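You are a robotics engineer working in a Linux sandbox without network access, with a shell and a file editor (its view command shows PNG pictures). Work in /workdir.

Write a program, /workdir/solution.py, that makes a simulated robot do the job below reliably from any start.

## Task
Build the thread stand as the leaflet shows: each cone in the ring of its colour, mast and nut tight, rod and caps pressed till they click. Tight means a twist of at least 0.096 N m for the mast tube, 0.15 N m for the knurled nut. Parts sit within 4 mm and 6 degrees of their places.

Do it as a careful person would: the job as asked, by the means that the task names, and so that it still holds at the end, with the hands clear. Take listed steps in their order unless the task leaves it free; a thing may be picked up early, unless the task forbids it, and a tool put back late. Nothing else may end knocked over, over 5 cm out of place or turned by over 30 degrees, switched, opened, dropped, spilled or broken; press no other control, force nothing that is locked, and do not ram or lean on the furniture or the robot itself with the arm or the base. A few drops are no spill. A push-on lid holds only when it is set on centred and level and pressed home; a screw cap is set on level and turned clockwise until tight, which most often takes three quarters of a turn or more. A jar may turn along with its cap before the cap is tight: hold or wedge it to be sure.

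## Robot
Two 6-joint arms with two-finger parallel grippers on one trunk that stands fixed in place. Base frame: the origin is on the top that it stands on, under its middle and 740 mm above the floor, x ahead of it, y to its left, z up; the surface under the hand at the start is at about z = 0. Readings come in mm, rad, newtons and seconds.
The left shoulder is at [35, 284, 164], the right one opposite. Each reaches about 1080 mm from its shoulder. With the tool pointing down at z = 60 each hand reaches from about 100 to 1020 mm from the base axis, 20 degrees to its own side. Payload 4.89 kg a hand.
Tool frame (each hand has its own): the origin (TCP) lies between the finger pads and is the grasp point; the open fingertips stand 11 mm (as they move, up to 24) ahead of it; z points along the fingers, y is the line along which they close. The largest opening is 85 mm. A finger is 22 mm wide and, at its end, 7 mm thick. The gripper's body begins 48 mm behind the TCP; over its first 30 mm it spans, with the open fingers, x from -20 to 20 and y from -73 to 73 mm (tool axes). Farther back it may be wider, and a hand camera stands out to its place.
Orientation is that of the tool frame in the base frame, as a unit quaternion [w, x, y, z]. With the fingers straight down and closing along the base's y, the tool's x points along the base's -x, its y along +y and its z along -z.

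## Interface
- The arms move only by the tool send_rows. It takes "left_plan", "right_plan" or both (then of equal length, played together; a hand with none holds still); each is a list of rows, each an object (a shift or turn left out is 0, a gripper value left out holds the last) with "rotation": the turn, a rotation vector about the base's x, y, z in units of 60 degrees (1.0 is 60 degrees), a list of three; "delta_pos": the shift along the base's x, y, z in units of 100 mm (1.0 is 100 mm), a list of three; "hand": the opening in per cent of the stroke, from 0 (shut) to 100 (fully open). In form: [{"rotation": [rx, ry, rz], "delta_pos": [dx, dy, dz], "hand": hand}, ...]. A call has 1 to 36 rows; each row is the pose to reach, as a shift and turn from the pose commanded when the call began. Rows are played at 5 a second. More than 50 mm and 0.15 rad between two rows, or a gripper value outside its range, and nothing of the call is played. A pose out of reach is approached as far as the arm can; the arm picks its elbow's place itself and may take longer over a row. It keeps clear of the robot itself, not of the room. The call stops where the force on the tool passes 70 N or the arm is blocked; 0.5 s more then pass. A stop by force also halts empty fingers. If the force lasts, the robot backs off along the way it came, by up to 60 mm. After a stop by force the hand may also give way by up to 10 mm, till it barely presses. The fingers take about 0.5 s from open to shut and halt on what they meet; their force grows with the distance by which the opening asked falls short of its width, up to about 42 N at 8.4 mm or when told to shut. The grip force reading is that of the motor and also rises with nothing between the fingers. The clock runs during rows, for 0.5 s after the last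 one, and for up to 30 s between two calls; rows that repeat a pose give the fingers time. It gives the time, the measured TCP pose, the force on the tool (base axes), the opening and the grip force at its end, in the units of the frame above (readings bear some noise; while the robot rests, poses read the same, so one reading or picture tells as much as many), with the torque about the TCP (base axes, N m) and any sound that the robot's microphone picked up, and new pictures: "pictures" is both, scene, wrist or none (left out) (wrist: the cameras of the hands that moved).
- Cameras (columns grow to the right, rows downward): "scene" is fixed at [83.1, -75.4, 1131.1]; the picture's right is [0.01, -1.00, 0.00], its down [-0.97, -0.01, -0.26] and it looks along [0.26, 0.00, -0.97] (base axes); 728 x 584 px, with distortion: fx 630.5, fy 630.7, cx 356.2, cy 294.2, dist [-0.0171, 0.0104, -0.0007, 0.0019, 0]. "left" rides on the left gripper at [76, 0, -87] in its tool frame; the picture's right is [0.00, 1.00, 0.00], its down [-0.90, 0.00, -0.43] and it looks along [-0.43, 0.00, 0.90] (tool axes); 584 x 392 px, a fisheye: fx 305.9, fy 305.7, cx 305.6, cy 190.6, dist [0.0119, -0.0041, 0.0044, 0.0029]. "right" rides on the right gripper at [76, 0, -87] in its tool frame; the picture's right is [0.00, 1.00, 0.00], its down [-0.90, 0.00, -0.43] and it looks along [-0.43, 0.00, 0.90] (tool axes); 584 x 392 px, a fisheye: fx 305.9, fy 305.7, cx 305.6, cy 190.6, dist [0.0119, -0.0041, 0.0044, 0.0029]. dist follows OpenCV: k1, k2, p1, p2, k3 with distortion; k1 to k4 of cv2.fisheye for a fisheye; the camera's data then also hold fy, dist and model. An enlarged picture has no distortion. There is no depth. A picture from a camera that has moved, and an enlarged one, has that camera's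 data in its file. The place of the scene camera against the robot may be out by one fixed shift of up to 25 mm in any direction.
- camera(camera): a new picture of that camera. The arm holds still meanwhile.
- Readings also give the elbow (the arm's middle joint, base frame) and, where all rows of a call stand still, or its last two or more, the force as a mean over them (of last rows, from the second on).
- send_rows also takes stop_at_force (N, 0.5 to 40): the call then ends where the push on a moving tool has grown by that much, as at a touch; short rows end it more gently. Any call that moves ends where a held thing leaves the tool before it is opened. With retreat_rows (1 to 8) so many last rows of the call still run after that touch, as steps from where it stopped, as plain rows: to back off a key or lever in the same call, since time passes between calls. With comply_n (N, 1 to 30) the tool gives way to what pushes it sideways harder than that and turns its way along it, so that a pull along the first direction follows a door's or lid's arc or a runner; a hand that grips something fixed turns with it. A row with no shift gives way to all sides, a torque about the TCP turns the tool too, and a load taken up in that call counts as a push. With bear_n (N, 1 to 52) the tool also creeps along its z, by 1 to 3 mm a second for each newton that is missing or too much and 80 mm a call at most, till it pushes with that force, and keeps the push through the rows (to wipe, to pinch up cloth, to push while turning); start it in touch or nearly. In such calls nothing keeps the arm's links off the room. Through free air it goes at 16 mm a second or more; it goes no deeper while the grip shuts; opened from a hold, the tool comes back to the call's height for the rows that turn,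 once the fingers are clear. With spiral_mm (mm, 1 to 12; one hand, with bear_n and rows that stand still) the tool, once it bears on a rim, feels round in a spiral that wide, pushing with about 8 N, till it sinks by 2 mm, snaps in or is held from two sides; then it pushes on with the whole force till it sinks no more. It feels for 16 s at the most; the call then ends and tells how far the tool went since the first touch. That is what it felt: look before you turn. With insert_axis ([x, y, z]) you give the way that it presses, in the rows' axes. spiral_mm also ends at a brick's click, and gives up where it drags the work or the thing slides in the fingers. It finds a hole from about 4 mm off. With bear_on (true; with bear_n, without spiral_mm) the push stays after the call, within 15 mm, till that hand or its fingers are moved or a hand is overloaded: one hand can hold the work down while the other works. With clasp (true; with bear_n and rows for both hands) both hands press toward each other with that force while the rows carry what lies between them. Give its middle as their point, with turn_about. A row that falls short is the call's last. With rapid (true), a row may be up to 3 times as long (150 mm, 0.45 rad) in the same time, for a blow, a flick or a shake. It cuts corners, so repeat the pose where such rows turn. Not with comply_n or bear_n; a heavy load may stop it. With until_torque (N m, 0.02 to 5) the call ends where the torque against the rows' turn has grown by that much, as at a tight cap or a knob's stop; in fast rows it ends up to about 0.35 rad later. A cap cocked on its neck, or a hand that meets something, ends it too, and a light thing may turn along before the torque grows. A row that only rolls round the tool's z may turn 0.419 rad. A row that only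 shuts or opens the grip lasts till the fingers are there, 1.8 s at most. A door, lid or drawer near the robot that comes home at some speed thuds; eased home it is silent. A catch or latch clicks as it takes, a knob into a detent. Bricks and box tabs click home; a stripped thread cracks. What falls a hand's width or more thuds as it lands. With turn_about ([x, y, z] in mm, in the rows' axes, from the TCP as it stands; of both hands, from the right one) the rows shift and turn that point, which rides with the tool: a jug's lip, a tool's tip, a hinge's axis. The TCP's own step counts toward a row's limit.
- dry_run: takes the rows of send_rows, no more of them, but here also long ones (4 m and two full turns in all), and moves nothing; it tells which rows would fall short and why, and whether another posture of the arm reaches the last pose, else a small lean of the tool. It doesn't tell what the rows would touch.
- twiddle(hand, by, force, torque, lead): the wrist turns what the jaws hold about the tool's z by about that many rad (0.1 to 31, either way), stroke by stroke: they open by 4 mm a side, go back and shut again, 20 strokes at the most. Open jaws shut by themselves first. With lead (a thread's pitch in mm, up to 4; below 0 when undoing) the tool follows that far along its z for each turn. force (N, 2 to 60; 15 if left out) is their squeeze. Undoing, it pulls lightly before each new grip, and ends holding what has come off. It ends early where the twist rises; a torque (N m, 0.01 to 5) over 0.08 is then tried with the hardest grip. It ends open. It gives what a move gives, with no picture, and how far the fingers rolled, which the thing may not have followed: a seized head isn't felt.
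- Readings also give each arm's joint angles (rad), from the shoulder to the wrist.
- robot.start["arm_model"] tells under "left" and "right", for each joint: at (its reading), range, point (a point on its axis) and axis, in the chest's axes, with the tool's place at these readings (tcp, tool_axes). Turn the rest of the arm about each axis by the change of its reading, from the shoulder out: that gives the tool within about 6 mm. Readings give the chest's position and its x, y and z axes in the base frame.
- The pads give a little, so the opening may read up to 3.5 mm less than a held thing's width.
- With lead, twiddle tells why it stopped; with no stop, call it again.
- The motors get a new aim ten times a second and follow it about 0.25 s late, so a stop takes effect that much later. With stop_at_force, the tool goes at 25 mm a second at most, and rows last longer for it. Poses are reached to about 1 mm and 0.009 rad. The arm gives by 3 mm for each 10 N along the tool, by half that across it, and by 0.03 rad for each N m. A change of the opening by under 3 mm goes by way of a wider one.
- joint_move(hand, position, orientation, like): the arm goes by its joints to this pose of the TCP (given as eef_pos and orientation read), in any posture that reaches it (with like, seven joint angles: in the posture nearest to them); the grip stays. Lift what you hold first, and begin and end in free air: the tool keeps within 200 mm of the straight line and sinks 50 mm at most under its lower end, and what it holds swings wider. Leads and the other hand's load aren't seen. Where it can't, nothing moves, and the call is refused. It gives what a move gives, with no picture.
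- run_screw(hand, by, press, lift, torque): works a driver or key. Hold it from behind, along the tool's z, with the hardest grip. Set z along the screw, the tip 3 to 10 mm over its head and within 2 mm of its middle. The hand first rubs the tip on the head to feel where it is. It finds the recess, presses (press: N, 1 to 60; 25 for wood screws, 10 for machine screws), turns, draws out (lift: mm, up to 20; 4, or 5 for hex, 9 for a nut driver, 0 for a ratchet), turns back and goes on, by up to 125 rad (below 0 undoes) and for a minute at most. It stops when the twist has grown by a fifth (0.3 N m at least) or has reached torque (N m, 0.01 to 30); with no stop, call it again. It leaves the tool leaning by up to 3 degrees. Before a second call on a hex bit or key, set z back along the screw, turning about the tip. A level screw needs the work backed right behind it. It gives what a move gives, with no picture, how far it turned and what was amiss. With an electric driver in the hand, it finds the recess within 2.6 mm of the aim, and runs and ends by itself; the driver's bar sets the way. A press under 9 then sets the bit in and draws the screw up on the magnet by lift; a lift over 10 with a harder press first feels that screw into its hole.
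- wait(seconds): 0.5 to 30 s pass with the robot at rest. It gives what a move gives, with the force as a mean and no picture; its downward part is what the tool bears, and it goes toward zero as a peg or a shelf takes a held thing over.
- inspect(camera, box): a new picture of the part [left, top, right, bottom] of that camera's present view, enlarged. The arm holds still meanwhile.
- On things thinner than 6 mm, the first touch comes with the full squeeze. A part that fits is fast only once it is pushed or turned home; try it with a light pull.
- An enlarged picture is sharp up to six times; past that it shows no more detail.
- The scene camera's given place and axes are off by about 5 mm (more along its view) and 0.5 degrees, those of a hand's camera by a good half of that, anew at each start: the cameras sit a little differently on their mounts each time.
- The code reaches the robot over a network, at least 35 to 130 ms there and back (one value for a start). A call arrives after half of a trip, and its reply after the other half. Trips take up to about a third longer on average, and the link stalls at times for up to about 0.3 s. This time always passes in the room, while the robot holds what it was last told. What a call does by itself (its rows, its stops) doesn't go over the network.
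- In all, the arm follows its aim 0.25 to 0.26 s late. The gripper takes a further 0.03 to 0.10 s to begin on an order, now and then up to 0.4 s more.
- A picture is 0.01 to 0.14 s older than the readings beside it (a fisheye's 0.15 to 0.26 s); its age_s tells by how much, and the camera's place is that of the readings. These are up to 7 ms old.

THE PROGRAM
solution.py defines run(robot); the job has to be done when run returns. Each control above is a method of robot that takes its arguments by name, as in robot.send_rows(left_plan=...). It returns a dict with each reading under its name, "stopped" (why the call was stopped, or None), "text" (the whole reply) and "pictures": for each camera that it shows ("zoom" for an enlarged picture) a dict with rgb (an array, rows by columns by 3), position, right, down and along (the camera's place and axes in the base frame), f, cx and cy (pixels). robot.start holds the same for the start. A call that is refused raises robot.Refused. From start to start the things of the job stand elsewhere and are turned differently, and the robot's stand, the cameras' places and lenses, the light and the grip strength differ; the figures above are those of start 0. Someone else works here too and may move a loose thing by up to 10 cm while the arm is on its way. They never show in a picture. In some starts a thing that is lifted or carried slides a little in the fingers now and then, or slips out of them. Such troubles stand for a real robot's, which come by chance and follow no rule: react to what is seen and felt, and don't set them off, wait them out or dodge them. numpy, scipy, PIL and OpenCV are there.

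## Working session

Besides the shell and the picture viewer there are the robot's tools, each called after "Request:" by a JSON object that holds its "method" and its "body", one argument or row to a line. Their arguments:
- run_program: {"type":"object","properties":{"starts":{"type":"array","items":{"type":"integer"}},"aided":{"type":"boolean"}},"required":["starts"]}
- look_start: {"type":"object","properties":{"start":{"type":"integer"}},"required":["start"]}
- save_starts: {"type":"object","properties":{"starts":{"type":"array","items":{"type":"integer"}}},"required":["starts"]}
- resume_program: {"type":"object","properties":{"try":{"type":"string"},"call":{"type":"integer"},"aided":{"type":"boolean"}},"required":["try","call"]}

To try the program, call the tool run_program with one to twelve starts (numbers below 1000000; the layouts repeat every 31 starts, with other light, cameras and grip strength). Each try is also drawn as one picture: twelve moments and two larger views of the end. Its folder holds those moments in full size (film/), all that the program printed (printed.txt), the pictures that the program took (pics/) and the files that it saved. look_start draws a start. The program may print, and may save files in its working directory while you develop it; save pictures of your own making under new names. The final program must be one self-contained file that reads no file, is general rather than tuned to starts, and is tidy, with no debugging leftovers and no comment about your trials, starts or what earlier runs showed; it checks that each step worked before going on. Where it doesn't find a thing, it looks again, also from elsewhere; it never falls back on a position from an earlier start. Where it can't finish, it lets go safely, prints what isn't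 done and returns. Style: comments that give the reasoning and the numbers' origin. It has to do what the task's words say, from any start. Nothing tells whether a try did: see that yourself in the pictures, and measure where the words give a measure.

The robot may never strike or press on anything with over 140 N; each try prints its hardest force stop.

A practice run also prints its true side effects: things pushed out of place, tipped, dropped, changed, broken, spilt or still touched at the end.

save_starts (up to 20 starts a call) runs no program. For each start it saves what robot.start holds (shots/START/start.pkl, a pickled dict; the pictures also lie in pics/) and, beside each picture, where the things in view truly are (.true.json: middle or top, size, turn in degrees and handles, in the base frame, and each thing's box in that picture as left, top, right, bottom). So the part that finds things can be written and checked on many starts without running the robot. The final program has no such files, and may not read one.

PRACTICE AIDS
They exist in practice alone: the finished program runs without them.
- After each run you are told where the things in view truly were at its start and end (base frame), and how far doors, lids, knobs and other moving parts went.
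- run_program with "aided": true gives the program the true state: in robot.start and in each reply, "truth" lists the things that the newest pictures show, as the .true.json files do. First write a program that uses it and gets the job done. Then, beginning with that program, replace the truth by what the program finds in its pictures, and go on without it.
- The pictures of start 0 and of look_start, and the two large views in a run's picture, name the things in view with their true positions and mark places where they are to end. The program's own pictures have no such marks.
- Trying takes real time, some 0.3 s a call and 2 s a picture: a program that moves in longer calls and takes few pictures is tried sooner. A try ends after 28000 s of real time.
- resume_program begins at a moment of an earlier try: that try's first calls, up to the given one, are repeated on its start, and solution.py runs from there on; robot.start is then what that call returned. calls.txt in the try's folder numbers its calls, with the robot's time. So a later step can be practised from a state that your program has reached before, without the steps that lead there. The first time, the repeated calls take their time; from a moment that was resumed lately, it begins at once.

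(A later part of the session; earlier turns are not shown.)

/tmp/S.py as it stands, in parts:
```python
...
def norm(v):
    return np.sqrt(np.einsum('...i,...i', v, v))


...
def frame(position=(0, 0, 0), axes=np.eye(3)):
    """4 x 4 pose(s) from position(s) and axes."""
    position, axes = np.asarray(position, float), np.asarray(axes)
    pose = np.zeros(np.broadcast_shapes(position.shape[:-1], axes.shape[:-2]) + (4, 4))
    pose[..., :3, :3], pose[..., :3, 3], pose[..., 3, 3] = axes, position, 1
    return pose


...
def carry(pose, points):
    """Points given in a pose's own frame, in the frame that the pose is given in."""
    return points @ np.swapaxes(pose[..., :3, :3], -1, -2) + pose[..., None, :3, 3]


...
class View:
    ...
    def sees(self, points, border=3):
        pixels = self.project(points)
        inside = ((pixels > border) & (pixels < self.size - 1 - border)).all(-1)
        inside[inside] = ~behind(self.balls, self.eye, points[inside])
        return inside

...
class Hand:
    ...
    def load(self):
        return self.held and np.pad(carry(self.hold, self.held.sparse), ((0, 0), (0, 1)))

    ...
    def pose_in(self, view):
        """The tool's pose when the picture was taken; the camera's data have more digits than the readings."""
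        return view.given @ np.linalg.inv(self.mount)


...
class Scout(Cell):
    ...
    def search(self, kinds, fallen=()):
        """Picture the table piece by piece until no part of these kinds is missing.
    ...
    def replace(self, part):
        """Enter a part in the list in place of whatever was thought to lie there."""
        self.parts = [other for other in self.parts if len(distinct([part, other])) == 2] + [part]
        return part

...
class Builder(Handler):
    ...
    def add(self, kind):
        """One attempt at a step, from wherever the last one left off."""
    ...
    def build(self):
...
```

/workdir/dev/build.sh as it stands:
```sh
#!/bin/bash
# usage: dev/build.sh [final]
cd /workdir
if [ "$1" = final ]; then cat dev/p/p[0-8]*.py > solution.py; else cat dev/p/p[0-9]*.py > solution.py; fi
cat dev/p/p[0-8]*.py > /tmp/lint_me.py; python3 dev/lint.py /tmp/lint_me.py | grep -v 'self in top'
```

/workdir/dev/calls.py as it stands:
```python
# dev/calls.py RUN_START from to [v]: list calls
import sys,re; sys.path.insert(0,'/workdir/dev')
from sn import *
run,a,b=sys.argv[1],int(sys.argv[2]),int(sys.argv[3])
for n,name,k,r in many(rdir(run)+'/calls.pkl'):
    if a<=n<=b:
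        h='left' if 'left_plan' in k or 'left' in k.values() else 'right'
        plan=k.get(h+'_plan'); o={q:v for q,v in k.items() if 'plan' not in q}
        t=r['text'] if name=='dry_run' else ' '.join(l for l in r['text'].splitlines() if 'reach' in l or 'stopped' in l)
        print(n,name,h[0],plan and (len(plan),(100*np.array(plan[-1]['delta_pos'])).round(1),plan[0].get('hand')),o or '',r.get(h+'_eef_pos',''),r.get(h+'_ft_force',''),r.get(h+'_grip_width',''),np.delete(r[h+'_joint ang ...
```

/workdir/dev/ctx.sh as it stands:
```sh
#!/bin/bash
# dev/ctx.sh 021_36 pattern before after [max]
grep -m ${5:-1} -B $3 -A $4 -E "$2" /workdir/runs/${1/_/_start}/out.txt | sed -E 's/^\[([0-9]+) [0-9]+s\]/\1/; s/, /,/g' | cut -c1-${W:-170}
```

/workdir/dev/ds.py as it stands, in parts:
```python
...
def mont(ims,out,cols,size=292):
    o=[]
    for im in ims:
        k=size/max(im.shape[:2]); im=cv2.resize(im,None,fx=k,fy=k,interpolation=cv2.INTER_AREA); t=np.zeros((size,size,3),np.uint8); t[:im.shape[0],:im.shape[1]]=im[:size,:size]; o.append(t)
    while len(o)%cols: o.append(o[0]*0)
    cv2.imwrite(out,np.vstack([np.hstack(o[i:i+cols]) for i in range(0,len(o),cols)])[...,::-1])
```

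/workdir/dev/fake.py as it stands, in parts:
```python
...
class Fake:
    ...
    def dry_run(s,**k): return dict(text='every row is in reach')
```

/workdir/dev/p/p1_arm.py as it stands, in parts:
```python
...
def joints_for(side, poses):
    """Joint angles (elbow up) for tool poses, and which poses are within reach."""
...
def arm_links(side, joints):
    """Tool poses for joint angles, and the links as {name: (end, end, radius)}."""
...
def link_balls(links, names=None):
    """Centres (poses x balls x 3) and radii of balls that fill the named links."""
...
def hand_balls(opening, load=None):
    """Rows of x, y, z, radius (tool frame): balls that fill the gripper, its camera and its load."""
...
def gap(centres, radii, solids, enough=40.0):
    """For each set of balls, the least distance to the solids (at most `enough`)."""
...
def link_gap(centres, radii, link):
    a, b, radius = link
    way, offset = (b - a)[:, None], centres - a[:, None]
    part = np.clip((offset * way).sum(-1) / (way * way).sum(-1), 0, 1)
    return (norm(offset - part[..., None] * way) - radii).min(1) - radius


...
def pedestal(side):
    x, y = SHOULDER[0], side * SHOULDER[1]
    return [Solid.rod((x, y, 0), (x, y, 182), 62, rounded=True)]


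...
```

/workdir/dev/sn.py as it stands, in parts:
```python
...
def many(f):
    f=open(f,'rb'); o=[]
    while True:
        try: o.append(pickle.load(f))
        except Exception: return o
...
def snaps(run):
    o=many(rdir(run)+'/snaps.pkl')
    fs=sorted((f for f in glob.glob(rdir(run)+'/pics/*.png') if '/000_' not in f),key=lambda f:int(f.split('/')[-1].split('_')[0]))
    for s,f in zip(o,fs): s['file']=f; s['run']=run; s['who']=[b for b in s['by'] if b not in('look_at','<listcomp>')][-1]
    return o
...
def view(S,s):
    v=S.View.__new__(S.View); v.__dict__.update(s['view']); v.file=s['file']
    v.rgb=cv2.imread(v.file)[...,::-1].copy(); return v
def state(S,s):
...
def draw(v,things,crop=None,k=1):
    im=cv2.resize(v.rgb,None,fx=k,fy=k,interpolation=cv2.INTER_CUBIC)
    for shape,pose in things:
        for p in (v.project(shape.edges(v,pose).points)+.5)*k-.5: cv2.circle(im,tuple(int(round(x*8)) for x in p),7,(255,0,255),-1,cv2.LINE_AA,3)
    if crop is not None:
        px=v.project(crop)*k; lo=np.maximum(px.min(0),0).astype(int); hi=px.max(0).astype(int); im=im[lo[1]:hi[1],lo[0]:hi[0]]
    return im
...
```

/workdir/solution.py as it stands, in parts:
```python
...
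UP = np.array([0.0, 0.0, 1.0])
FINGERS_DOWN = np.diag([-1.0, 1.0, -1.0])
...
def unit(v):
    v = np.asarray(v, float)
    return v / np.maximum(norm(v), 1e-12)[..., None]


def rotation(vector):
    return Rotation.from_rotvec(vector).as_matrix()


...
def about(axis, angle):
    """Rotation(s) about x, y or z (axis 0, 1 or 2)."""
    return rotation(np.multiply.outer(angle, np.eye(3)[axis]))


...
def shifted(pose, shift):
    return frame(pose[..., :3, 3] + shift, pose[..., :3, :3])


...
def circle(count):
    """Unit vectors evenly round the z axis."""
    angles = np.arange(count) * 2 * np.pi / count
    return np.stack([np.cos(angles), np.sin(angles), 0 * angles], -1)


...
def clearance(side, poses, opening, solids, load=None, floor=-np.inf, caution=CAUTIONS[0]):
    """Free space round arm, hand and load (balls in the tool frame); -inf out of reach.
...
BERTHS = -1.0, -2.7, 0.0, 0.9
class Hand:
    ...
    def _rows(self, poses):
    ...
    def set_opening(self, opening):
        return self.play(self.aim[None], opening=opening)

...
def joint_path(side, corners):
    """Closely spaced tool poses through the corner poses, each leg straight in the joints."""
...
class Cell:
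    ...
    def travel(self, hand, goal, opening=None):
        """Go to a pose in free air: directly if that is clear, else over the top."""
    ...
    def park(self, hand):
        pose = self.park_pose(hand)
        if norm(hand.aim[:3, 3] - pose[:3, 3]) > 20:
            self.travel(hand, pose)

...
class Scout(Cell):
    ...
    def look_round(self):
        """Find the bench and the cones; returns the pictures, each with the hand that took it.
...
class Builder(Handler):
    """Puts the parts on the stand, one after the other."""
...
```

```bash
cd /workdir && export OMP_NUM_THREADS=1 OPENBLAS_NUM_THREADS=1 && cat > /tmp/g1.py <<'E'
import sys,re; sys.path.insert(0,'/workdir/dev')
from sn import *
S=build()
from scipy.spatial.transform import Rotation as Ro
def pose(r,h):
    w,x,y,z=r[h+'_orientation']; return S.frame(r[h+'_eef_pos'],Ro.from_quat([x,y,z,w]).as_matrix())
seen=set()
for d in sorted(glob.glob('/workdir/runs/019_*')+glob.glob('/workdir/runs/021_*')):
    for n,name,k,r in many(d+'/calls.pkl'):
        if name=='send_rows' and 'out of reach' in r['text']:
            h='left' if 'left_plan' in k else 'right'; o='left' if h=='right' else 'right'; sd=1 if h=='left' else -1
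            key=tuple(np.round(np.array(r[h+'_eef_pos'])/8))
            if key in seen: continue
            seen.add(key)
            why=re.search(r'\(row \d+: ([^;]*);',r['text']).group(1)[-14:]
            P_=pose(r,h)[None]; J=S.joints_for(sd,P_)[0]; L=S.arm_links(sd,J)[1]; B=S.hand_balls(r[h+'_grip_width']); H=S.carry(P_,B[:,:3]),B[:,3]
            L2=S.arm_links(-sd,S.joints_for(-sd,pose(r,o)[None])[0])[1]
            G={}
            parts={'hand':H,**{q:S.link_balls(L,[q]) for q in L}}
            for a in ('hand','wrist 1','wrist 2','wrist 3'):
                for b in ('shoulder','upper arm'): G[a+'/'+b]=S.link_gap(*parts[a],L[b])[0]
                G[a+'/ped']=S.gap(*parts[a],S.pedestal(sd),200.)[0]
            for a in parts:
                for b in L2: G[a+'/o '+b]=S.link_gap(*parts[a],L2[b])[0]
            print(d[-11:],n,h[0],why,P_[0,:3,3].round(),J[0],[(a,round(g)) for a,g in sorted(G.items(),key=lambda e:e[1])[:3]], np.delete(r[o+'_joint angles'],2)[:3] if 'other' in why else '')
E
python3 /tmp/g1.py
```

```text
019_start32 54 l e robot's body [-41.  57. 467.] [ 1.54 -0.14  1.36  1.03  1.66 -0.47] [('hand/ped', 200), ('wrist 1/ped', 200), ('wrist 2/ped', 200)] 
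019_start34 393 l  the other arm [ 209. -205.  181.] [ 1.2   0.45  1.44  1.8   1.75 -1.14] [('hand/o shoulder', 43), ('hand/o upper arm', 48), ('wrist 3/o upper arm', 53)] [-0.4  -0.5   1.85]
019_start37 166 l e robot's body [-53.  96. 409.] [ 1.58 -0.29  1.62  1.19  1.67  1.08] [('wrist 3/o elbow', 181), ('hand/o elbow', 184), ('wrist 3/o upper arm', 190)] 
019_start37 168 l e robot's body [-20.  55. 423.] [ 1.39 -0.44  1.77  1.52  1.53  0.46] [('hand/o elbow', 161), ('wrist 3/o elbow', 167), ('hand/o upper arm', 171)] 
019_start37 227 r  the other arm [221. 188. 371.] [ 1.04  0.24  1.27  1.57  1.42 -2.12] [('hand/o upper arm', 40), ('wrist 3/o elbow', 61), ('wrist 2/o elbow', 65)] [-1.   -0.5   1.85]
019_start37 305 l e robot's body [-66.  73. 400.] [ 1.57 -0.3   1.68  1.34  1.61 -0.75] [('hand/o elbow', 153), ('hand/o upper arm', 162), ('wrist 3/o elbow', 176)] 
019_start42 16 r  the other arm [200. 117. 260.] [1.27 0.13 1.77 2.04 2.04 2.08] [('hand/o upper arm', 40), ('wrist 3/o elbow', 45), ('wrist 3/o upper arm', 47)] [-0.78 -0.25  1.6 ]
019_start42 49 r e robot's body [ -38. -143.  576.] [ 1.6  -0.15  1.04  0.64  1.75 -0.62] [('hand/ped', 200), ('wrist 1/ped', 200), ('wrist 2/ped', 200)] 
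019_start42 68 r  the other arm [111. 154. 372.] [ 1.19 -0.05  1.69  2.02  1.43 -0.35] [('wrist 3/o elbow', 59), ('hand/o upper arm', 59), ('hand/o elbow', 63)] [-0.7  -0.25  1.6 ]
019_start42 475 r e robot's body [ 215. -346.   40.] [-0.07 -0.55  2.77  2.05  1.78 -0.89] [('hand/shoulder', 33), ('wrist 2/upper arm', 35), ('wrist 1/ped', 38)] 
019_start42 484 r e robot's body [ 210. -344.   42.] [-0.07 -0.59  2.77  2.02  1.77 -0.89] [('hand/shoulder', 29), ('wrist 2/upper arm', 35), ('hand/ped', 36)] 
019_start42 511 r e robot's body [ 213. -349.   50.] [-0.06 -0.64  2.77  2.01  1.8  -1.07] [('wrist 2/upper arm', 35), ('wrist 1/ped', 36), ('hand/shoulder', 39)] 
019_start42 520 r e robot's body [ 214. -350.   42.] [-0.13 -0.59  2.77  2.01  1.76 -0.82] [('hand/shoulder', 24), ('hand/ped', 33), ('wrist 2/upper arm', 35)] 
019_start44 281 r e robot's body [ 276. -352.   53.] [-0.33 -0.62  2.77  2.16  1.57 -1.32] [('wrist 2/upper arm', 32), ('wrist 1/ped', 36), ('wrist 2/shoulder', 42)] 
019_start44 446 l  the other arm [182. -95. 195.] [1.08 0.11 1.85 1.96 1.57 0.04] [('wrist 3/o elbow', 49), ('wrist 3/o upper arm', 53), ('wrist 2/o upper arm', 56)] [-1.   -0.5   1.85]
021_start36 292 l e robot's body [155. 317.  46.] [ 0.7  -0.13  2.61  1.84  2.07 -0.57] [('hand/ped', 41), ('hand/shoulder', 64), ('hand/upper arm', 89)] 
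021_start49 114 l e robot's body [-32.  80. 452.] [ 1.54 -0.22  1.47  1.08  1.7   0.66] [('wrist 3/o elbow', 163), ('hand/o elbow', 163), ('wrist 3/o upper arm', 172)] 
021_start55 590 r e robot's body [ 115. -550.   63.] [-1.26 -0.2   2.6   1.78  2.09 -0.61] [('hand/ped', 40), ('hand/shoulder', 64), ('hand/upper arm', 86)] 
021_start55 606 r e robot's body [  96. -548.   56.] [-1.67 -0.48  2.7   1.84  1.93  2.43] [('hand/shoulder', 39), ('hand/ped', 41), ('hand/upper arm', 52)] 
021_start55 621 r e robot's body [  86. -546.   82.] [-2.09 -0.57  2.63  1.58  1.78  2.78] [('hand/shoulder', 27), ('hand/upper arm', 36), ('hand/ped', 40)] 
021_start59 779 r  the other arm [225. 143. 226.] [1.08 0.24 1.61 1.84 1.63 0.95] [('wrist 3/o upper arm', 54), ('wrist 3/o elbow', 55), ('wrist 2/o upper arm', 57)] [-1.   -0.26  1.61]
021_start59 787 r  the other arm [235. 143. 226.] [1.07 0.26 1.58 1.8  1.65 1.2 ] [('wrist 3/o upper arm', 52), ('wrist 3/o elbow', 54), ('wrist 2/o upper arm', 55)] [-1.   -0.26  1.61]
021_start62 1140 l e robot's body [-48.  -0. 524.] [ 1.51 -0.09  1.19  1.1   1.57 -1.58] [('hand/o elbow', 141), ('hand/o forearm', 151), ('wrist 3/o elbow', 198)] 
```

```bash
cd /workdir && export OMP_NUM_THREADS=1 OPENBLAS_NUM_THREADS=1 && ls dev/*.py | tr '\n' ' '; grep -l dry dev/x*.py; python3 - <<'E'
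import pickle
d=pickle.load(open('/workdir/runs/020_start0/dry.pkl','rb'))
print(type(d),len(d)); e=d[3] if isinstance(d,list) else d; print([getattr(x,'shape',str(x)[:200]) for x in e])
E
cat > /tmp/g2.py <<'E'
import sys,re; sys.path.insert(0,'/workdir/dev')
from sn import *
S=build()
from scipy.spatial.transform import Rotation as Ro
def pose(r,h):
    w,x,y,z=r[h+'_orientation']; return S.frame(r[h+'_eef_pos'],Ro.from_quat([x,y,z,w]).as_matrix())
M={}
for d in sorted(glob.glob('/workdir/runs/019_*')+glob.glob('/workdir/runs/021_*')):
    for n,name,k,r in many(d+'/calls.pkl'):
        if name=='send_rows' and 'out of reach' not in r['text']:
            h='left' if 'left_plan' in k else 'right'; o='left' if h=='right' else 'right'; sd=1 if h=='left' else -1
            P_=pose(r,h)[None]
            if S.norm(abs(P_[0,:2,3])-(60,420))>380: continue
            J=S.joints_for(sd,P_)[0]; L=S.arm_links(sd,J)[1]; B=S.hand_balls(min(85,max(0,r[h+'_grip_width']))); H=S.carry(P_,B[:,:3]),B[:,3]
            L2=S.arm_links(-sd,S.joints_for(-sd,pose(r,o)[None])[0])[1]
            G={}
            parts={'hand':H,**{q:S.link_balls(L,[q]) for q in L}}
            for a in ('hand','wrist 1','wrist 3'):
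                for b in ('shoulder','upper arm'): G[a+'/'+b]=S.link_gap(*parts[a],L[b])[0]
                G[a+'/ped']=S.gap(*parts[a],S.pedestal(sd),200.)[0]
                for b in ('shoulder','upper arm','elbow'): G[a+'/o '+b]=S.link_gap(*parts[a],L2[b])[0]
            for a,g in G.items(): M.setdefault(a,[]).append((round(g),d[-11:].replace('start',''),n))
for a,v in M.items(): print(a,sorted(v)[:5])
E
python3 /tmp/g2.py
```

```text
dev/cal.py dev/calls.py dev/ds.py dev/ed.py dev/fake.py dev/lint.py dev/meas.py dev/mont.py dev/plan_test.py dev/reach.py dev/room.py dev/sn.py dev/stat1.py dev/stats.py dev/stats2.py dev/survey_run.py dev/t1.py dev/t2.py dev/t3.py dev/t4.py dev/t5.py dev/t6.py dev/t7.py dev/t8.py dev/vx.py dev/x1.py dev/x2.py dev/x3.py dev/x4.py dev/x5.py dev/x6.py dev/x7.py dev/xlib.py <class 'tuple'> 2
['[(array([[ 3.35177682e-01, -9.22402566e-01,  1.91909947e-01,\n         8.09360141e+01],\n       [-8.00478638e-01, -3.86229862e-01, -4.58323514e-01,\n        -3.73367209e+02],\n       [ 4.96880138e-01,  0.', (4, 4)]
hand/shoulder [(23, '019_42', 494), (23, '019_42', 495), (24, '019_42', 521), (24, '019_42', 522), (25, '019_42', 453)]
hand/upper arm [(34, '019_42', 453), (34, '019_42', 454), (38, '019_42', 455), (38, '019_44', 92), (40, '019_42', 88)]
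hand/ped [(32, '019_42', 494), (33, '019_42', 495), (33, '019_42', 503), (33, '019_42', 504), (33, '019_42', 521)]
hand/o shoulder [(27, '021_59', 438), (33, '021_59', 418), (35, '021_59', 422), (37, '019_42', 177), (43, '021_59', 663)]
hand/o upper arm [(35, '019_44', 461), (35, '019_44', 463), (37, '021_59', 735), (41, '019_42', 14), (42, '021_39', 130)]
hand/o elbow [(42, '021_49', 134), (48, '021_39', 167), (49, '021_62', 601), (56, '021_49', 572), (56, '021_62', 760)]
wrist 1/shoulder [(51, '019_37', 99), (52, '019_37', 100), (52, '019_42', 486), (52, '019_42', 512), (52, '019_42', 513)]
wrist 1/upper arm [(49, '019_37', 99), (49, '019_37', 100), (49, '019_42', 486), (49, '019_42', 512), (49, '019_42', 513)]
wrist 1/ped [(36, '019_42', 512), (36, '019_42', 513), (36, '019_44', 282), (37, '019_42', 486), (37, '019_42', 503)]
wrist 1/o shoulder [(55, '021_59', 419), (55, '021_59', 420), (55, '021_59', 421), (64, '021_59', 445), (64, '021_59', 446)]
wrist 1/o upper arm [(55, '021_59', 445), (55, '021_59', 446), (56, '021_59', 735), (58, '021_59', 419), (58, '021_59', 420)]
wrist 1/o elbow [(55, '021_59', 263), (61, '021_59', 292), (71, '021_59', 298), (72, '021_59', 268), (72, '021_59', 290)]
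wrist 3/shoulder [(59, '021_55', 619), (59, '021_55', 620), (63, '021_43', 108), (63, '021_43', 109), (65, '019_42', 503)]
wrist 3/upper arm [(70, '021_55', 619), (70, '021_55', 620), (72, '021_43', 108), (72, '021_43', 109), (75, '019_42', 503)]
wrist 3/ped [(94, '021_55', 619), (94, '021_55', 620), (97, '019_42', 512), (97, '019_42', 513), (98, '019_42', 503)]
wrist 3/o shoulder [(43, '021_59', 663), (43, '021_59', 664), (44, '019_34', 420), (44, '019_34', 421), (44, '021_59', 419)]
wrist 3/o upper arm [(44, '019_44', 438), (48, '019_33', 120), (49, '019_42', 14), (53, '019_33', 118), (54, '021_39', 857)]
wrist 3/o elbow [(46, '019_42', 14), (46, '021_59', 298), (49, '021_59', 290), (50, '021_59', 268), (52, '021_39', 857)]
```

```bash
cd /workdir && export OMP_NUM_THREADS=1 OPENBLAS_NUM_THREADS=1 && cat > dev/probe.py <<'E'


def run(robot):
    import pickle
    b = Builder(robot); b.look_round(); rng = np.random.default_rng(1); out = []
    h = b.right
    b.park(b.left)
    b.travel(h, frame((380, -250, 330), FINGERS_DOWN))

    def orient(maxlean):
        return rotation(rng.uniform(0, maxlean) * circle(360)[rng.integers(360)]) @ about(2, rng.uniform(-3.1, 3.1)) @ FINGERS_DOWN

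    def probe(tag, pose, way):
        """pose is too near; walk back along -way until my model has 45+ mm, then dry-run inwards"""
        solids = b.left.solids(b.left.pose)
        line = shifted(pose, -np.arange(40, -8, -1)[:, None] * 6.0 * way)
        if tag == 'trunk':
            line = shifted(pose, -np.arange(23, -1, -1)[:, None] * 12.0 * way)
        else:
            c = clearance(-1, line, h.opening, solids, caution=18)
            near = np.flatnonzero(c < 0)
            if not len(near) or near[0] < 14 or c[near[0]] == -np.inf: return
            line = line[near[0] - 14:][:20]
        if not joints_for(-1, line)[1][:16].all(): return
        path = joint_path(-1, [h.aim, line[0]])
        if path is None or clearance(-1, path[::4], h.opening, solids).min() < 35: return
        lead = path[np.linspace(0, len(path) - 1, 12).astype(int)[1:-1]]
        poses = np.concatenate([lead, line])
        try: text = robot.dry_run(right_plan=h._rows(poses))['text']
        except robot.Refused as e: text = 'REFUSED ' + str(e)
        out.append((tag, poses, h.opening, b.left.pose, text))

    def many(tag, count, make):
        n = len(out)
        for _ in range(count * 60):
            probe(tag, *make())
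            if len(out) >= n + count: break
        pickle.dump(out, open('probe.pkl', 'wb'))
    axis = np.array([60, -420, 0.])
    def ped():
        out_ = about(2, rng.uniform(-2.2, 2.2))[:, 0]
        R = rotation(rng.uniform(0, .9) * np.cross(UP, out_)) @ orient(.4)
        return frame(axis + 90 * out_ + UP * rng.uniform(15, 110), R), -out_
    def heel():
        out_ = about(2, rng.uniform(-2.2, 2.2))[:, 0]
        R = rotation(rng.uniform(0, .7) * np.cross(UP, out_)) @ orient(.4)
        return frame(axis + 130 * out_ + UP * rng.uniform(90, 300), R), -out_
    def other():
        way = unit([rng.uniform(-1, .3), 1, rng.uniform(-.5, .5)])
        return frame([rng.uniform(50, 350), rng.uniform(200, 400), rng.uniform(20, 350)], orient(.6)), way
    def trunk():
        way = unit([-1, rng.uniform(-1, 1), rng.uniform(-.7, .2)])
        return frame([-80, rng.uniform(-80, 80), rng.uniform(20, 600)], orient(.4)), way
    for opening in (85, 30):
        h.set_opening(opening)
        many('ped', 150, ped); many('heel', 70, heel); many('trunk', 70, trunk)
        for b.left.berth in BERTHS[:3]:
            b.park(b.left); many('other', 70, other)
    print(len(out))
E
cat dev/p/p[0-8]*.py dev/probe.py > solution.py
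```

```text
(no output)
```

Request:
{"method": "run_program", "body": {
  "starts": [0],
  "aided": true
}}

```text
start 0: the program ran to its end; ended at 117 s after 1026 calls; force stops 0; side effects: none; picture: runs/022_start0/film.png
truly, at the start (base frame, mm): thread stand base middle [367.0, -70.0, 71.0], turned -90.0 degrees; felt pad middle [509.0, 397.0, 6.0], turned 0.0 degrees; cone holder middle [524.0, -491.0, 24.0], turned -10.0 degrees; thread cone middle [134.0, 179.0, 23.0], turned 58.0 degrees; felt pad middle [374.0, 84.0, 14.0], turned -16.0 degrees; cone holder middle [156.0, -302.0, 19.0], turned 66.0 degrees; thread cone middle [472.0, 142.0, 58.0], turned 77.0 degrees; felt pad middle [383.0, 423.0, 6.0], turned -98.0 degrees; cone holder middle [395.0, -410.0, 27.0], turned -31.0 degrees; thread cone middle [347.0, 234.0, 58.0], turned 60.0 degrees; felt pad middle [176.0, 349.0, 6.0], turned -121.0 degrees; cone holder middle [308.0, -303.0, 27.0], turned 83.0 degrees; thread cone middle [647.0, 213.0, 50.0], turned 88.0 degrees; thread guide middle [135.0, -163.0, 8.0], turned -74.0 degrees; spool cap middle [223.0, -51.0, 9.0], turned -23.0 degrees; spool cap middle [480.0, -572.0, 9.0], turned 60.0 degrees
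truly, at the end (base frame, mm): thread stand base middle [367.0, -70.0, 71.0], turned -90.0 degrees; felt pad middle [509.0, 397.0, 6.0], turned 0.0 degrees; cone holder middle [524.0, -491.0, 24.0], turned -10.0 degrees; thread cone middle [134.0, 179.0, 23.0], turned 58.0 degrees; felt pad middle [374.0, 84.0, 14.0], turned -16.0 degrees; cone holder middle [156.0, -302.0, 19.0], turned 66.0 degrees; thread cone middle [472.0, 142.0, 58.0], turned 77.0 degrees; felt pad middle [383.0, 423.0, 6.0], turned -98.0 degrees; cone holder middle [395.0, -410.0, 27.0], turned -31.0 degrees; thread cone middle [347.0, 234.0, 58.0], turned 60.0 degrees; felt pad middle [176.0, 349.0, 6.0], turned -121.0 degrees; cone holder middle [308.0, -303.0, 27.0], turned 83.0 degrees; thread cone middle [647.0, 213.0, 50.0], turned 88.0 degrees; thread guide middle [135.0, -163.0, 8.0], turned -74.0 degrees; spool cap middle [223.0, -51.0, 9.0], turned -23.0 degrees; spool cap middle [480.0, -572.0, 9.0], turned 60.0 degrees
1000
```

```bash
cd /workdir && export OMP_NUM_THREADS=1 OPENBLAS_NUM_THREADS=1 && dev/build.sh >/dev/null; cat > dev/guard.py <<'E'
import sys,re,collections; sys.path.insert(0,'/workdir/dev')
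from sn import *
S=build()
D=pickle.load(open('/workdir/runs/022_start0/probe.pkl','rb'))
B=[]; OK=[]; C=collections.Counter()
for tag,poses,op,lp,text in D:
    m=re.search(r'\(row (\d+): ([^;]*); short by ([\d.]+) mm and ([\d.]+)',text)
    if not m: C[tag,text[:20]]+=1; OK.append((tag,poses[-1],op,lp)); continue
    i=int(m.group(1))-1; why=m.group(2); C[tag,why[-22:],i>10]+=1
    if i>10:
        way=S.unit(poses[i,:3,3]-poses[i-1,:3,3]); B.append((tag,why,S.shifted(poses[i],-way*float(m.group(3))),op,lp,float(m.group(3)),float(m.group(4))))
def gaps(P_,op,lp):
    P_=P_[None]; J=S.joints_for(-1,P_)[0]; L=S.arm_links(-1,J)[1]; Bl=S.hand_balls(op); H=S.carry(P_,Bl[:-3,:3]),Bl[:-3,3]
    L2=S.arm_links(1,S.joints_for(1,lp[None])[0])[1]; G={}
    parts={'hand':H,'cam':(S.carry(P_,Bl[-3:,:3]),Bl[-3:,3]),**{q:S.link_balls(L,[q]) for q in L}}
    for a in ('hand','cam','wrist 1','wrist 2','wrist 3'):
        for b in ('shoulder','upper arm'): G[a+'/'+b]=S.link_gap(*parts[a],L[b])[0]
        G[a+'/ped']=S.gap(*parts[a],S.pedestal(-1),200.)[0]; G[a+'/o ped']=S.gap(*parts[a],S.pedestal(1),200.)[0]
    for a in parts:
        for b in L2: G[a+'/o '+b]=S.link_gap(*parts[a],L2[b])[0]
    return J[0],G
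if __name__=='__main__':
    for k,v in sorted(C.items(),key=str): print(k,v)
    T=collections.defaultdict(list)
    for tag,why,p,op,lp,sh,an in B:
        if tag=='trunk' or 'meet' not in why: continue
        J,G=gaps(p,op,lp); a=min(G,key=G.get)
        if J[2]<2.74: T[why[-9:],a].append(G[a])
    for k,v in sorted(T.items()): print(k,len(v),np.percentile(v,[0,10,50,90,100]).round())
E
python3 dev/guard.py
```

```text
('heel', " meet the robot's body", False) 1
('heel', " meet the robot's body", True) 139
('other', " meet the robot's body", False) 11
('other', " meet the robot's body", True) 3
('other', 'every row is in reac') 69
('other', 'uld meet the other arm', True) 337
('ped', " meet the robot's body", False) 14
('ped', " meet the robot's body", True) 286
('trunk', " meet the robot's body", True) 129
('trunk', 'every row is in reac') 10
('trunk', 'uld meet the other arm', True) 1
("ot's body", 'cam/o shoulder') 1 [59. 59. 59. 59. 59.]
("ot's body", 'cam/ped') 1 [20. 20. 20. 20. 20.]
("ot's body", 'cam/shoulder') 97 [-1.  6. 16. 23. 41.]
("ot's body", 'hand/o shoulder') 1 [79. 79. 79. 79. 79.]
("ot's body", 'hand/ped') 95 [ 0. 14. 33. 41. 43.]
("ot's body", 'hand/shoulder') 229 [ 1. 10. 21. 28. 40.]
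("ot's body", 'wrist 3/o shoulder') 1 [89. 89. 89. 89. 89.]
('other arm', 'cam/o shoulder') 28 [-4.  2.  8. 21. 27.]
('other arm', 'cam/o upper arm') 36 [-5. -4. 12. 26. 45.]
('other arm', 'hand/o shoulder') 111 [ 1.  4. 14. 28. 40.]
('other arm', 'hand/o upper arm') 77 [-8. -3. 15. 28. 52.]
('other arm', 'wrist 1/o elbow') 3 [36. 38. 42. 44. 44.]
('other arm', 'wrist 1/o upper arm') 1 [47. 47. 47. 47. 47.]
('other arm', 'wrist 2/o elbow') 13 [33. 33. 40. 44. 45.]
('other arm', 'wrist 2/o shoulder') 2 [19. 19. 20. 22. 22.]
('other arm', 'wrist 2/o upper arm') 9 [16. 16. 23. 45. 46.]
('other arm', 'wrist 3/o elbow') 13 [21. 25. 41. 49. 51.]
('other arm', 'wrist 3/o shoulder') 12 [ 5. 11. 16. 20. 27.]
('other arm', 'wrist 3/o upper arm') 32 [ 6. 12. 28. 45. 54.]
```

```bash
cd /workdir && export OMP_NUM_THREADS=1 OPENBLAS_NUM_THREADS=1 && cat > /tmp/g3.py <<'E'
import sys; sys.path.insert(0,'/workdir/dev')
from guard import *
im=np.full((900,1500,3),255,np.uint8)
def dot(x,y,c): cv2.circle(im,(int(x),int(y)),3,c,-1)
for tag,why,p,op,lp,sh,an in B:
    lean=np.arccos(-p[2,2]); c=(int(255*min(1,lean/.9)),0 if op>50 else 170,int(255*(1-min(1,lean/.9))))
    if tag in('ped','heel'):
        d=p[:3,3]-(60,-420,0)
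        dot(2*(S.norm(d[:2])-60),440-1.4*d[2],c)
        if d[2]<60: dot(750+d[0],220+d[1],c)
        tip=d+20*p[:3,2]; dot(1000+2*(S.norm(tip[:2])-60),440-1.4*tip[2],c)
    if tag=='trunk':
        d=p[:3,3]; dot(200+d[0],890-.6*d[2],c); dot(750+d[0],680+d[1],(0,0,int(min(255,d[2]/2.5))))
for r in (100,150,200,250):
    for o in(0,1000): cv2.line(im,(o+2*(r-60),0),(o+2*(r-60),440),(200,200,200))
for z in (0,100,200,300): cv2.line(im,(0,int(440-1.4*z)),(500,int(440-1.4*z)),(200,200,200))
for r in (100,150): cv2.circle(im,(750,220),r,(200,200,200)); cv2.circle(im,(750,680),r,(200,200,200))
for x in (-100,0,100,200): cv2.line(im,(200+x,460),(200+x,890),(200,200,200))
for z in range(0,700,100): cv2.line(im,(0,int(890-.6*z)),(450,int(890-.6*z)),(200,200,200))
cv2.imwrite('/tmp/m.png',im)
print(np.percentile([b[5] for b in B],[10,50,90,99]),np.percentile([b[6] for b in B],[10,50,90,99]))
E
python3 /tmp/g3.py
```

```text
[ 4.    6.    9.   14.06] [0. 0. 0. 0.]
```

View /tmp/m.png

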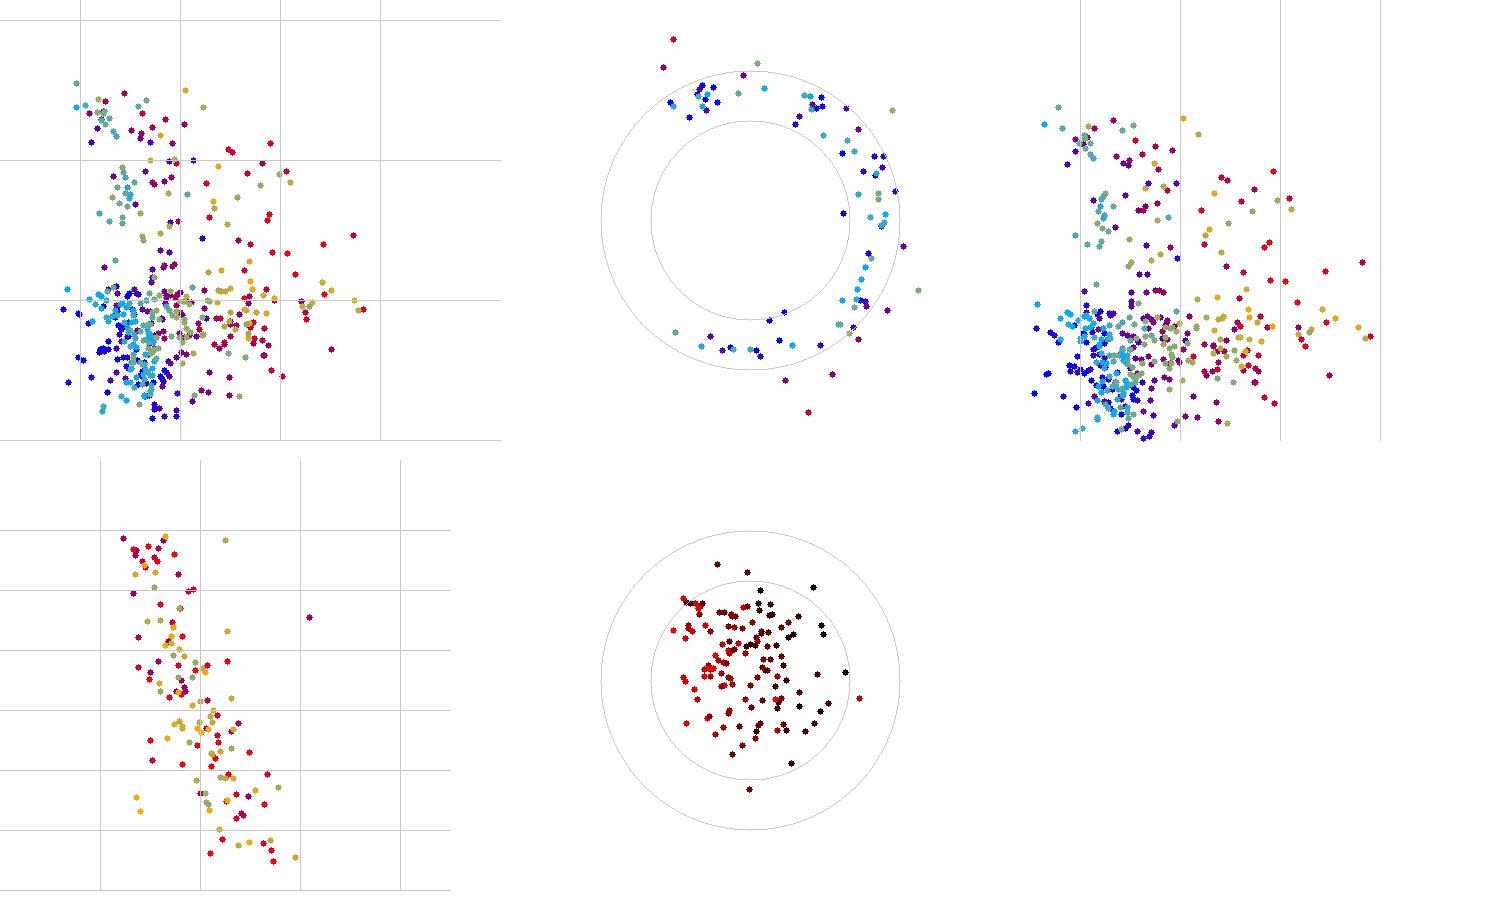

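```bash
cd /workdir && export OMP_NUM_THREADS=1 OPENBLAS_NUM_THREADS=1
grep -A16 -m1 "^\[305 " runs/021_start36/out.txt | sed -E 's/^\[([0-9]+) [0-9]+s\]/\1/; s/, /,/g' | cut -c1-150; cat > dev/show.py <<'E'
# dev/show.py size cols run:n[,n..] ... : pictures with the believed things drawn in
import sys; sys.path.insert(0,'/workdir/dev')
from sn import *
S=build(); ims=[]
for a in sys.argv[3:]:
    run,ns=a.split(':'); SN=snaps(run)
    for n in ns.split(','):
        i=min(range(len(SN)),key=lambda i:abs(SN[i]['n']-int(n.rstrip('+-')))); s=SN[i]; v=view(S,s); b,h=state(S,s)
        b2,_=state(S,SN[min(i+1,len(SN)-1)]) if n.endswith('+') else (b,h); h2=getattr(b2,h.name)
        th=[(p.kind,p.pose) for p in b2.parts if v.sees(p.middle[None])[0]]
        if h.held: th.append((h.held,h.pose_in(v)@h2.hold))
        im=draw(v,[] if n.endswith('-') else th); cv2.putText(im,f"{run[4:]}:{s['n']} {s['who']}",(5,22),0,.8,(255,255,0),2); ims.append(im)
mont(ims,'/tmp/m.png',int(sys.argv[2]),int(sys.argv[1]))
E
python3 - <<'E'
import sys; sys.path.insert(0,'/workdir/dev')
from sn import *
print([(s['n'],s['who']) for s in snaps('021_36') if s['n']>300][:14]); print([(s['n'],s['who']) for s in snaps('021_36')][4:10])
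E
```

```text
305 line F8 free short[0.3,-0.3,0.6] F[0.0,-0.2,-0.8] 
306 close_on pad w53.6 off[0.1,-0.3,0.2] F[0.3,0.7,-0.1] 
311 measure_hold m0.88 foot[-0.1,0.4,22.0] d[-0.4,0.4,-0.2] axis[0.0,0.9] 
312 fit_base 1v s0.97 d[0.1,-0.2,0.1] 
313 measure_pin place 2 d[0.1,-0.1,0.1] 
317 line F4 free short[-0.8,-0.5,0.0] F[-0.4,-0.1,0.5] foot z130.2 w53.6 
317 peck pad True foot-top[-0.8,-0.5,-12.0] 
318 line F5 free short[-0.6,-0.7,-0.3] F[-0.5,0.0,0.9] foot z76.7 w53.6 
320 fit_base 1v s0.96 d[-0.4,0.6,-0.3] 
326 fit_base 1v s0.93 d[0.2,-0.5,0.5] 
326 inspect_seat pad[351,5,23] t0 m0.91 m0.91 d[-0.3,0.0,0.7] yaw-0.2 
pad is in place
326 plan_grasp None 
326 plan_grasp None 
326 plan_grasp None 
326 plan_grasp None 
326 plan_grasp None 
[(302, 'take'), (311, 'measure_hold'), (312, 'line_up'), (313, 'measure_pin'), (320, 'lower'), (326, 'inspect_seat'), (332, 'look_again'), (337, 'take'), (350, 'measure_hold'), (351, 'measure_hold'), (356, 'measure_hold'), (357, 'measure_hold'), (358, 'measure_hold'), (359, 'measure_hold')]
[(21, 'find_stand'), (25, 'use'), (30, 'use'), (34, 'use'), (38, 'use'), (44, 'find_stand')]
```

```bash
cd /workdir && export OMP_NUM_THREADS=1 OPENBLAS_NUM_THREADS=1 && grep -A12 -m1 "^\[332 " runs/021_start36/out.txt | sed -E 's/^\[([0-9]+) [0-9]+s\]/\1/; s/, /,/g' | cut -c1-150; python3 dev/calls.py 021_36 340 348 | cut -c1-200; python3 dev/show.py 500 3 021_36:21-,30-,332+,337+,350,351
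```

```text
332 take_in pad[151,345,6] t0 m0.76; pad[232,366,14] t1 m0.75 
332 plan_grasp pad left c37 lean45 open75 direct=True 
337 pin_down pad[151,345,6] t0 m0.81 d[0.0,-0.0,0.0] 
337 plan_grasp pad left c35 lean45 open75 direct=True 
340 line F8 free short[0.0,0.2,0.7] F[-0.2,-0.7,-0.2] 
341 close_on pad w56.2 off[0.2,0.2,0.7] F[0.1,0.8,0.4] 
setback: the pad is not to be made out in the fingers
setback: the pad is not to be made out in the fingers
362 line F5 touch short[0.1,0.6,18.9] F[0.1,-0.6,1.8] foot z25.8 w56.2 
setback: the pad met something on its way down
setback: the pad is not to be made out in the fingers
374 line F5 touch short[0.3,-0.0,18.5] F[0.3,0.1,-0.3] foot z25.5 w56.2 
setback: the pad met something on its way down
340 send_rows l (33, array([-100.5,   53.8, -114.4]), None) {'stop_at_force': 8} [157.1, 341.9, 24.6] [-0.2, -0.7, -0.2] 75.3  
341 send_rows l (1, array([0., 0., 0.]), 0.0)  [157.3, 341.9, 24.6] [0.1, 0.8, 0.4] 56.2  
342 send_rows l (3, array([ 0.,  0., 45.]), None)  [156.8, 342.1, 68.9] [0.7, 0.1, -3.6] 56.2  
343 dry_run l (16, array([ 308.5, -373.8,  141.9]), None)      every row is in reach
344 dry_run l (22, array([ 308.5, -373.8,  141.9]), None)      every row is in reach
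345 dry_run l (25, array([ 308.5, -373.8,  141.9]), None)      every row is in reach
346 dry_run l (19, array([ 308.5, -373.8,  141.9]), None)      every row is in reach
347 send_rows l (19, array([ 308.5, -373.8,  141.9]), None)  [465.6, -32.7, 210.3] [0.3, -0.3, 0.0] 56.2  
348 wait r None {'seconds': 0.5} [349.6, -526.7, 381.2] [0.4, 0.6, 1.2] 85.3  
```

View /tmp/m.png

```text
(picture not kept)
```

```bash
cd /workdir; W=140 dev/ctx.sh 021_41 "rod sticks" 7 8; echo ...; W=140 dev/ctx.sh 021_41 "guide went" 5 4; echo ...;  W=140 dev/ctx.sh 021_41 "nut went" 9 8
```

```text
904 measure_pin place 4 d[0.3,0.2,0.0] 
908 line F4 free short[-0.6,-0.2,-1.0] F[0.4,0.3,-0.3] foot z153.5 w5.2 
908 peck rod True foot-top[-0.6,-0.2,-13.0] 
909 HEARD snap Fz 0.2 -1.7
909 line F5 touch short[-0.2,-0.2,10.0] F[-1.0,-0.4,-1.7] foot z146.5 w5.2 
910 line F8 touch short[-0.0,-0.6,10.0] F[-0.9,-2.5,0.4] foot z146.5 w5.2 
911 line F12 touch short[-0.1,-0.4,9.9] F[-0.4,-3.9,1.3] foot z146.4 w5.2 
setback: the rod sticks 4 mm short of its seat
912 line F7 touch short[-0.1,-0.3,-136.8] F[0.8,-2.6,-0.2] foot z146.2 w5.2 
918 fit_base 1v s0.99 d[0.0,-0.0,-0.1] 
918 inspect_seat rod[428,-157,203] t0 m0.94 m0.94 d[-0.0,-0.1,0.5] yaw-0.7 
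921 line F8 free short[-0.0,-0.3,-0.1] F[0.4,-0.7,0.8] 
922 close_on rod w5.0 off[-0.3,-0.1,-0.0] F[-2.2,0.2,0.9] 
923 line F5 touch short[-0.4,-0.1,5.5] F[-1.3,0.6,0.5] foot z141.9 w5.0 
927 press True 
931 fit_base 1v s0.99 d[-0.1,-0.1,-0.0] 
...
949 fit_base 1v s0.99 d[-0.2,0.3,0.3] 
950 measure_pin place 4 d[0.6,0.2,0.0] 
954 line F4 free short[0.4,-0.1,-0.2] F[0.1,0.2,-0.1] foot z251.5 w26.0 
954 peck guide True foot-top[0.4,-0.1,-12.2] 
955 line F5 free short[0.4,0.0,1.2] F[-0.3,1.1,2.8] foot z232.9 w26.0 
setback: the guide went down beside its pin
956 line F7 free short[-0.1,-0.4,0.0] F[0.5,-0.6,-0.4] foot z281.8 w26.0 
961 measure_hold m0.88 foot[-0.2,-0.9,22.7] d[-0.2,-0.1,-5.6] axis[0.1,-0.1] 
962 fit_base 1v s1.00 d[0.1,0.1,-0.1] 
963 measure_pin place 4 d[0.6,0.2,0.0] 
...
1009 line F8 free short[1.0,0.8,0.1] F[0.0,-0.2,0.9] 
1010 close_on nut w27.4 off[1.0,0.8,0.1] F[0.2,0.3,0.0] 
1017 measure_hold m0.85 foot[-0.5,-0.6,28.0] d[0.1,-0.6,1.2] axis[3.7,-0.2] 
1018 fit_base 1v s0.99 d[-0.5,0.7,-0.3] 
1019 measure_pin place 4 d[-0.1,0.3,-0.0] 
1024 line F4 touch short[-0.2,0.4,7.1] F[0.2,-1.4,-1.1] foot z262.4 w27.4 
1029 line F4 free short[-0.2,0.6,-0.7] F[-0.5,-0.1,-0.4] foot z253.7 w27.4 
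1029 peck nut True foot-top[-0.2,0.6,-9.6] 
1030 line F5 free short[-0.4,0.4,-0.6] F[0.7,0.4,-0.4] foot z252.7 w27.4 
setback: the nut went down beside its pin
1031 line F7 free short[-0.8,0.4,-0.4] F[0.1,1.0,-0.4] foot z287.2 w27.4 
1033 measure_hold m0.84 foot[-0.7,-0.7,28.1] d[-0.2,-0.1,0.2] axis[4.2,0.4] 
1036 line F5 touch short[-0.9,0.3,0.3] F[1.0,0.2,-0.1] foot z-0.7 w27.4 
1038 set_down nut[239,-54,6] t0 m0.70 
1038 plan_grasp nut right c9 lean0 open46 direct=True 
1045 take_in nut[240,-54,7] t0 m0.86 
1045 plan_grasp nut right c2 lean0 open46 direct=True 
1049 pin_down nut[240,-54,7] t2 m0.80 d[0.0,0.1,0.2] 
```

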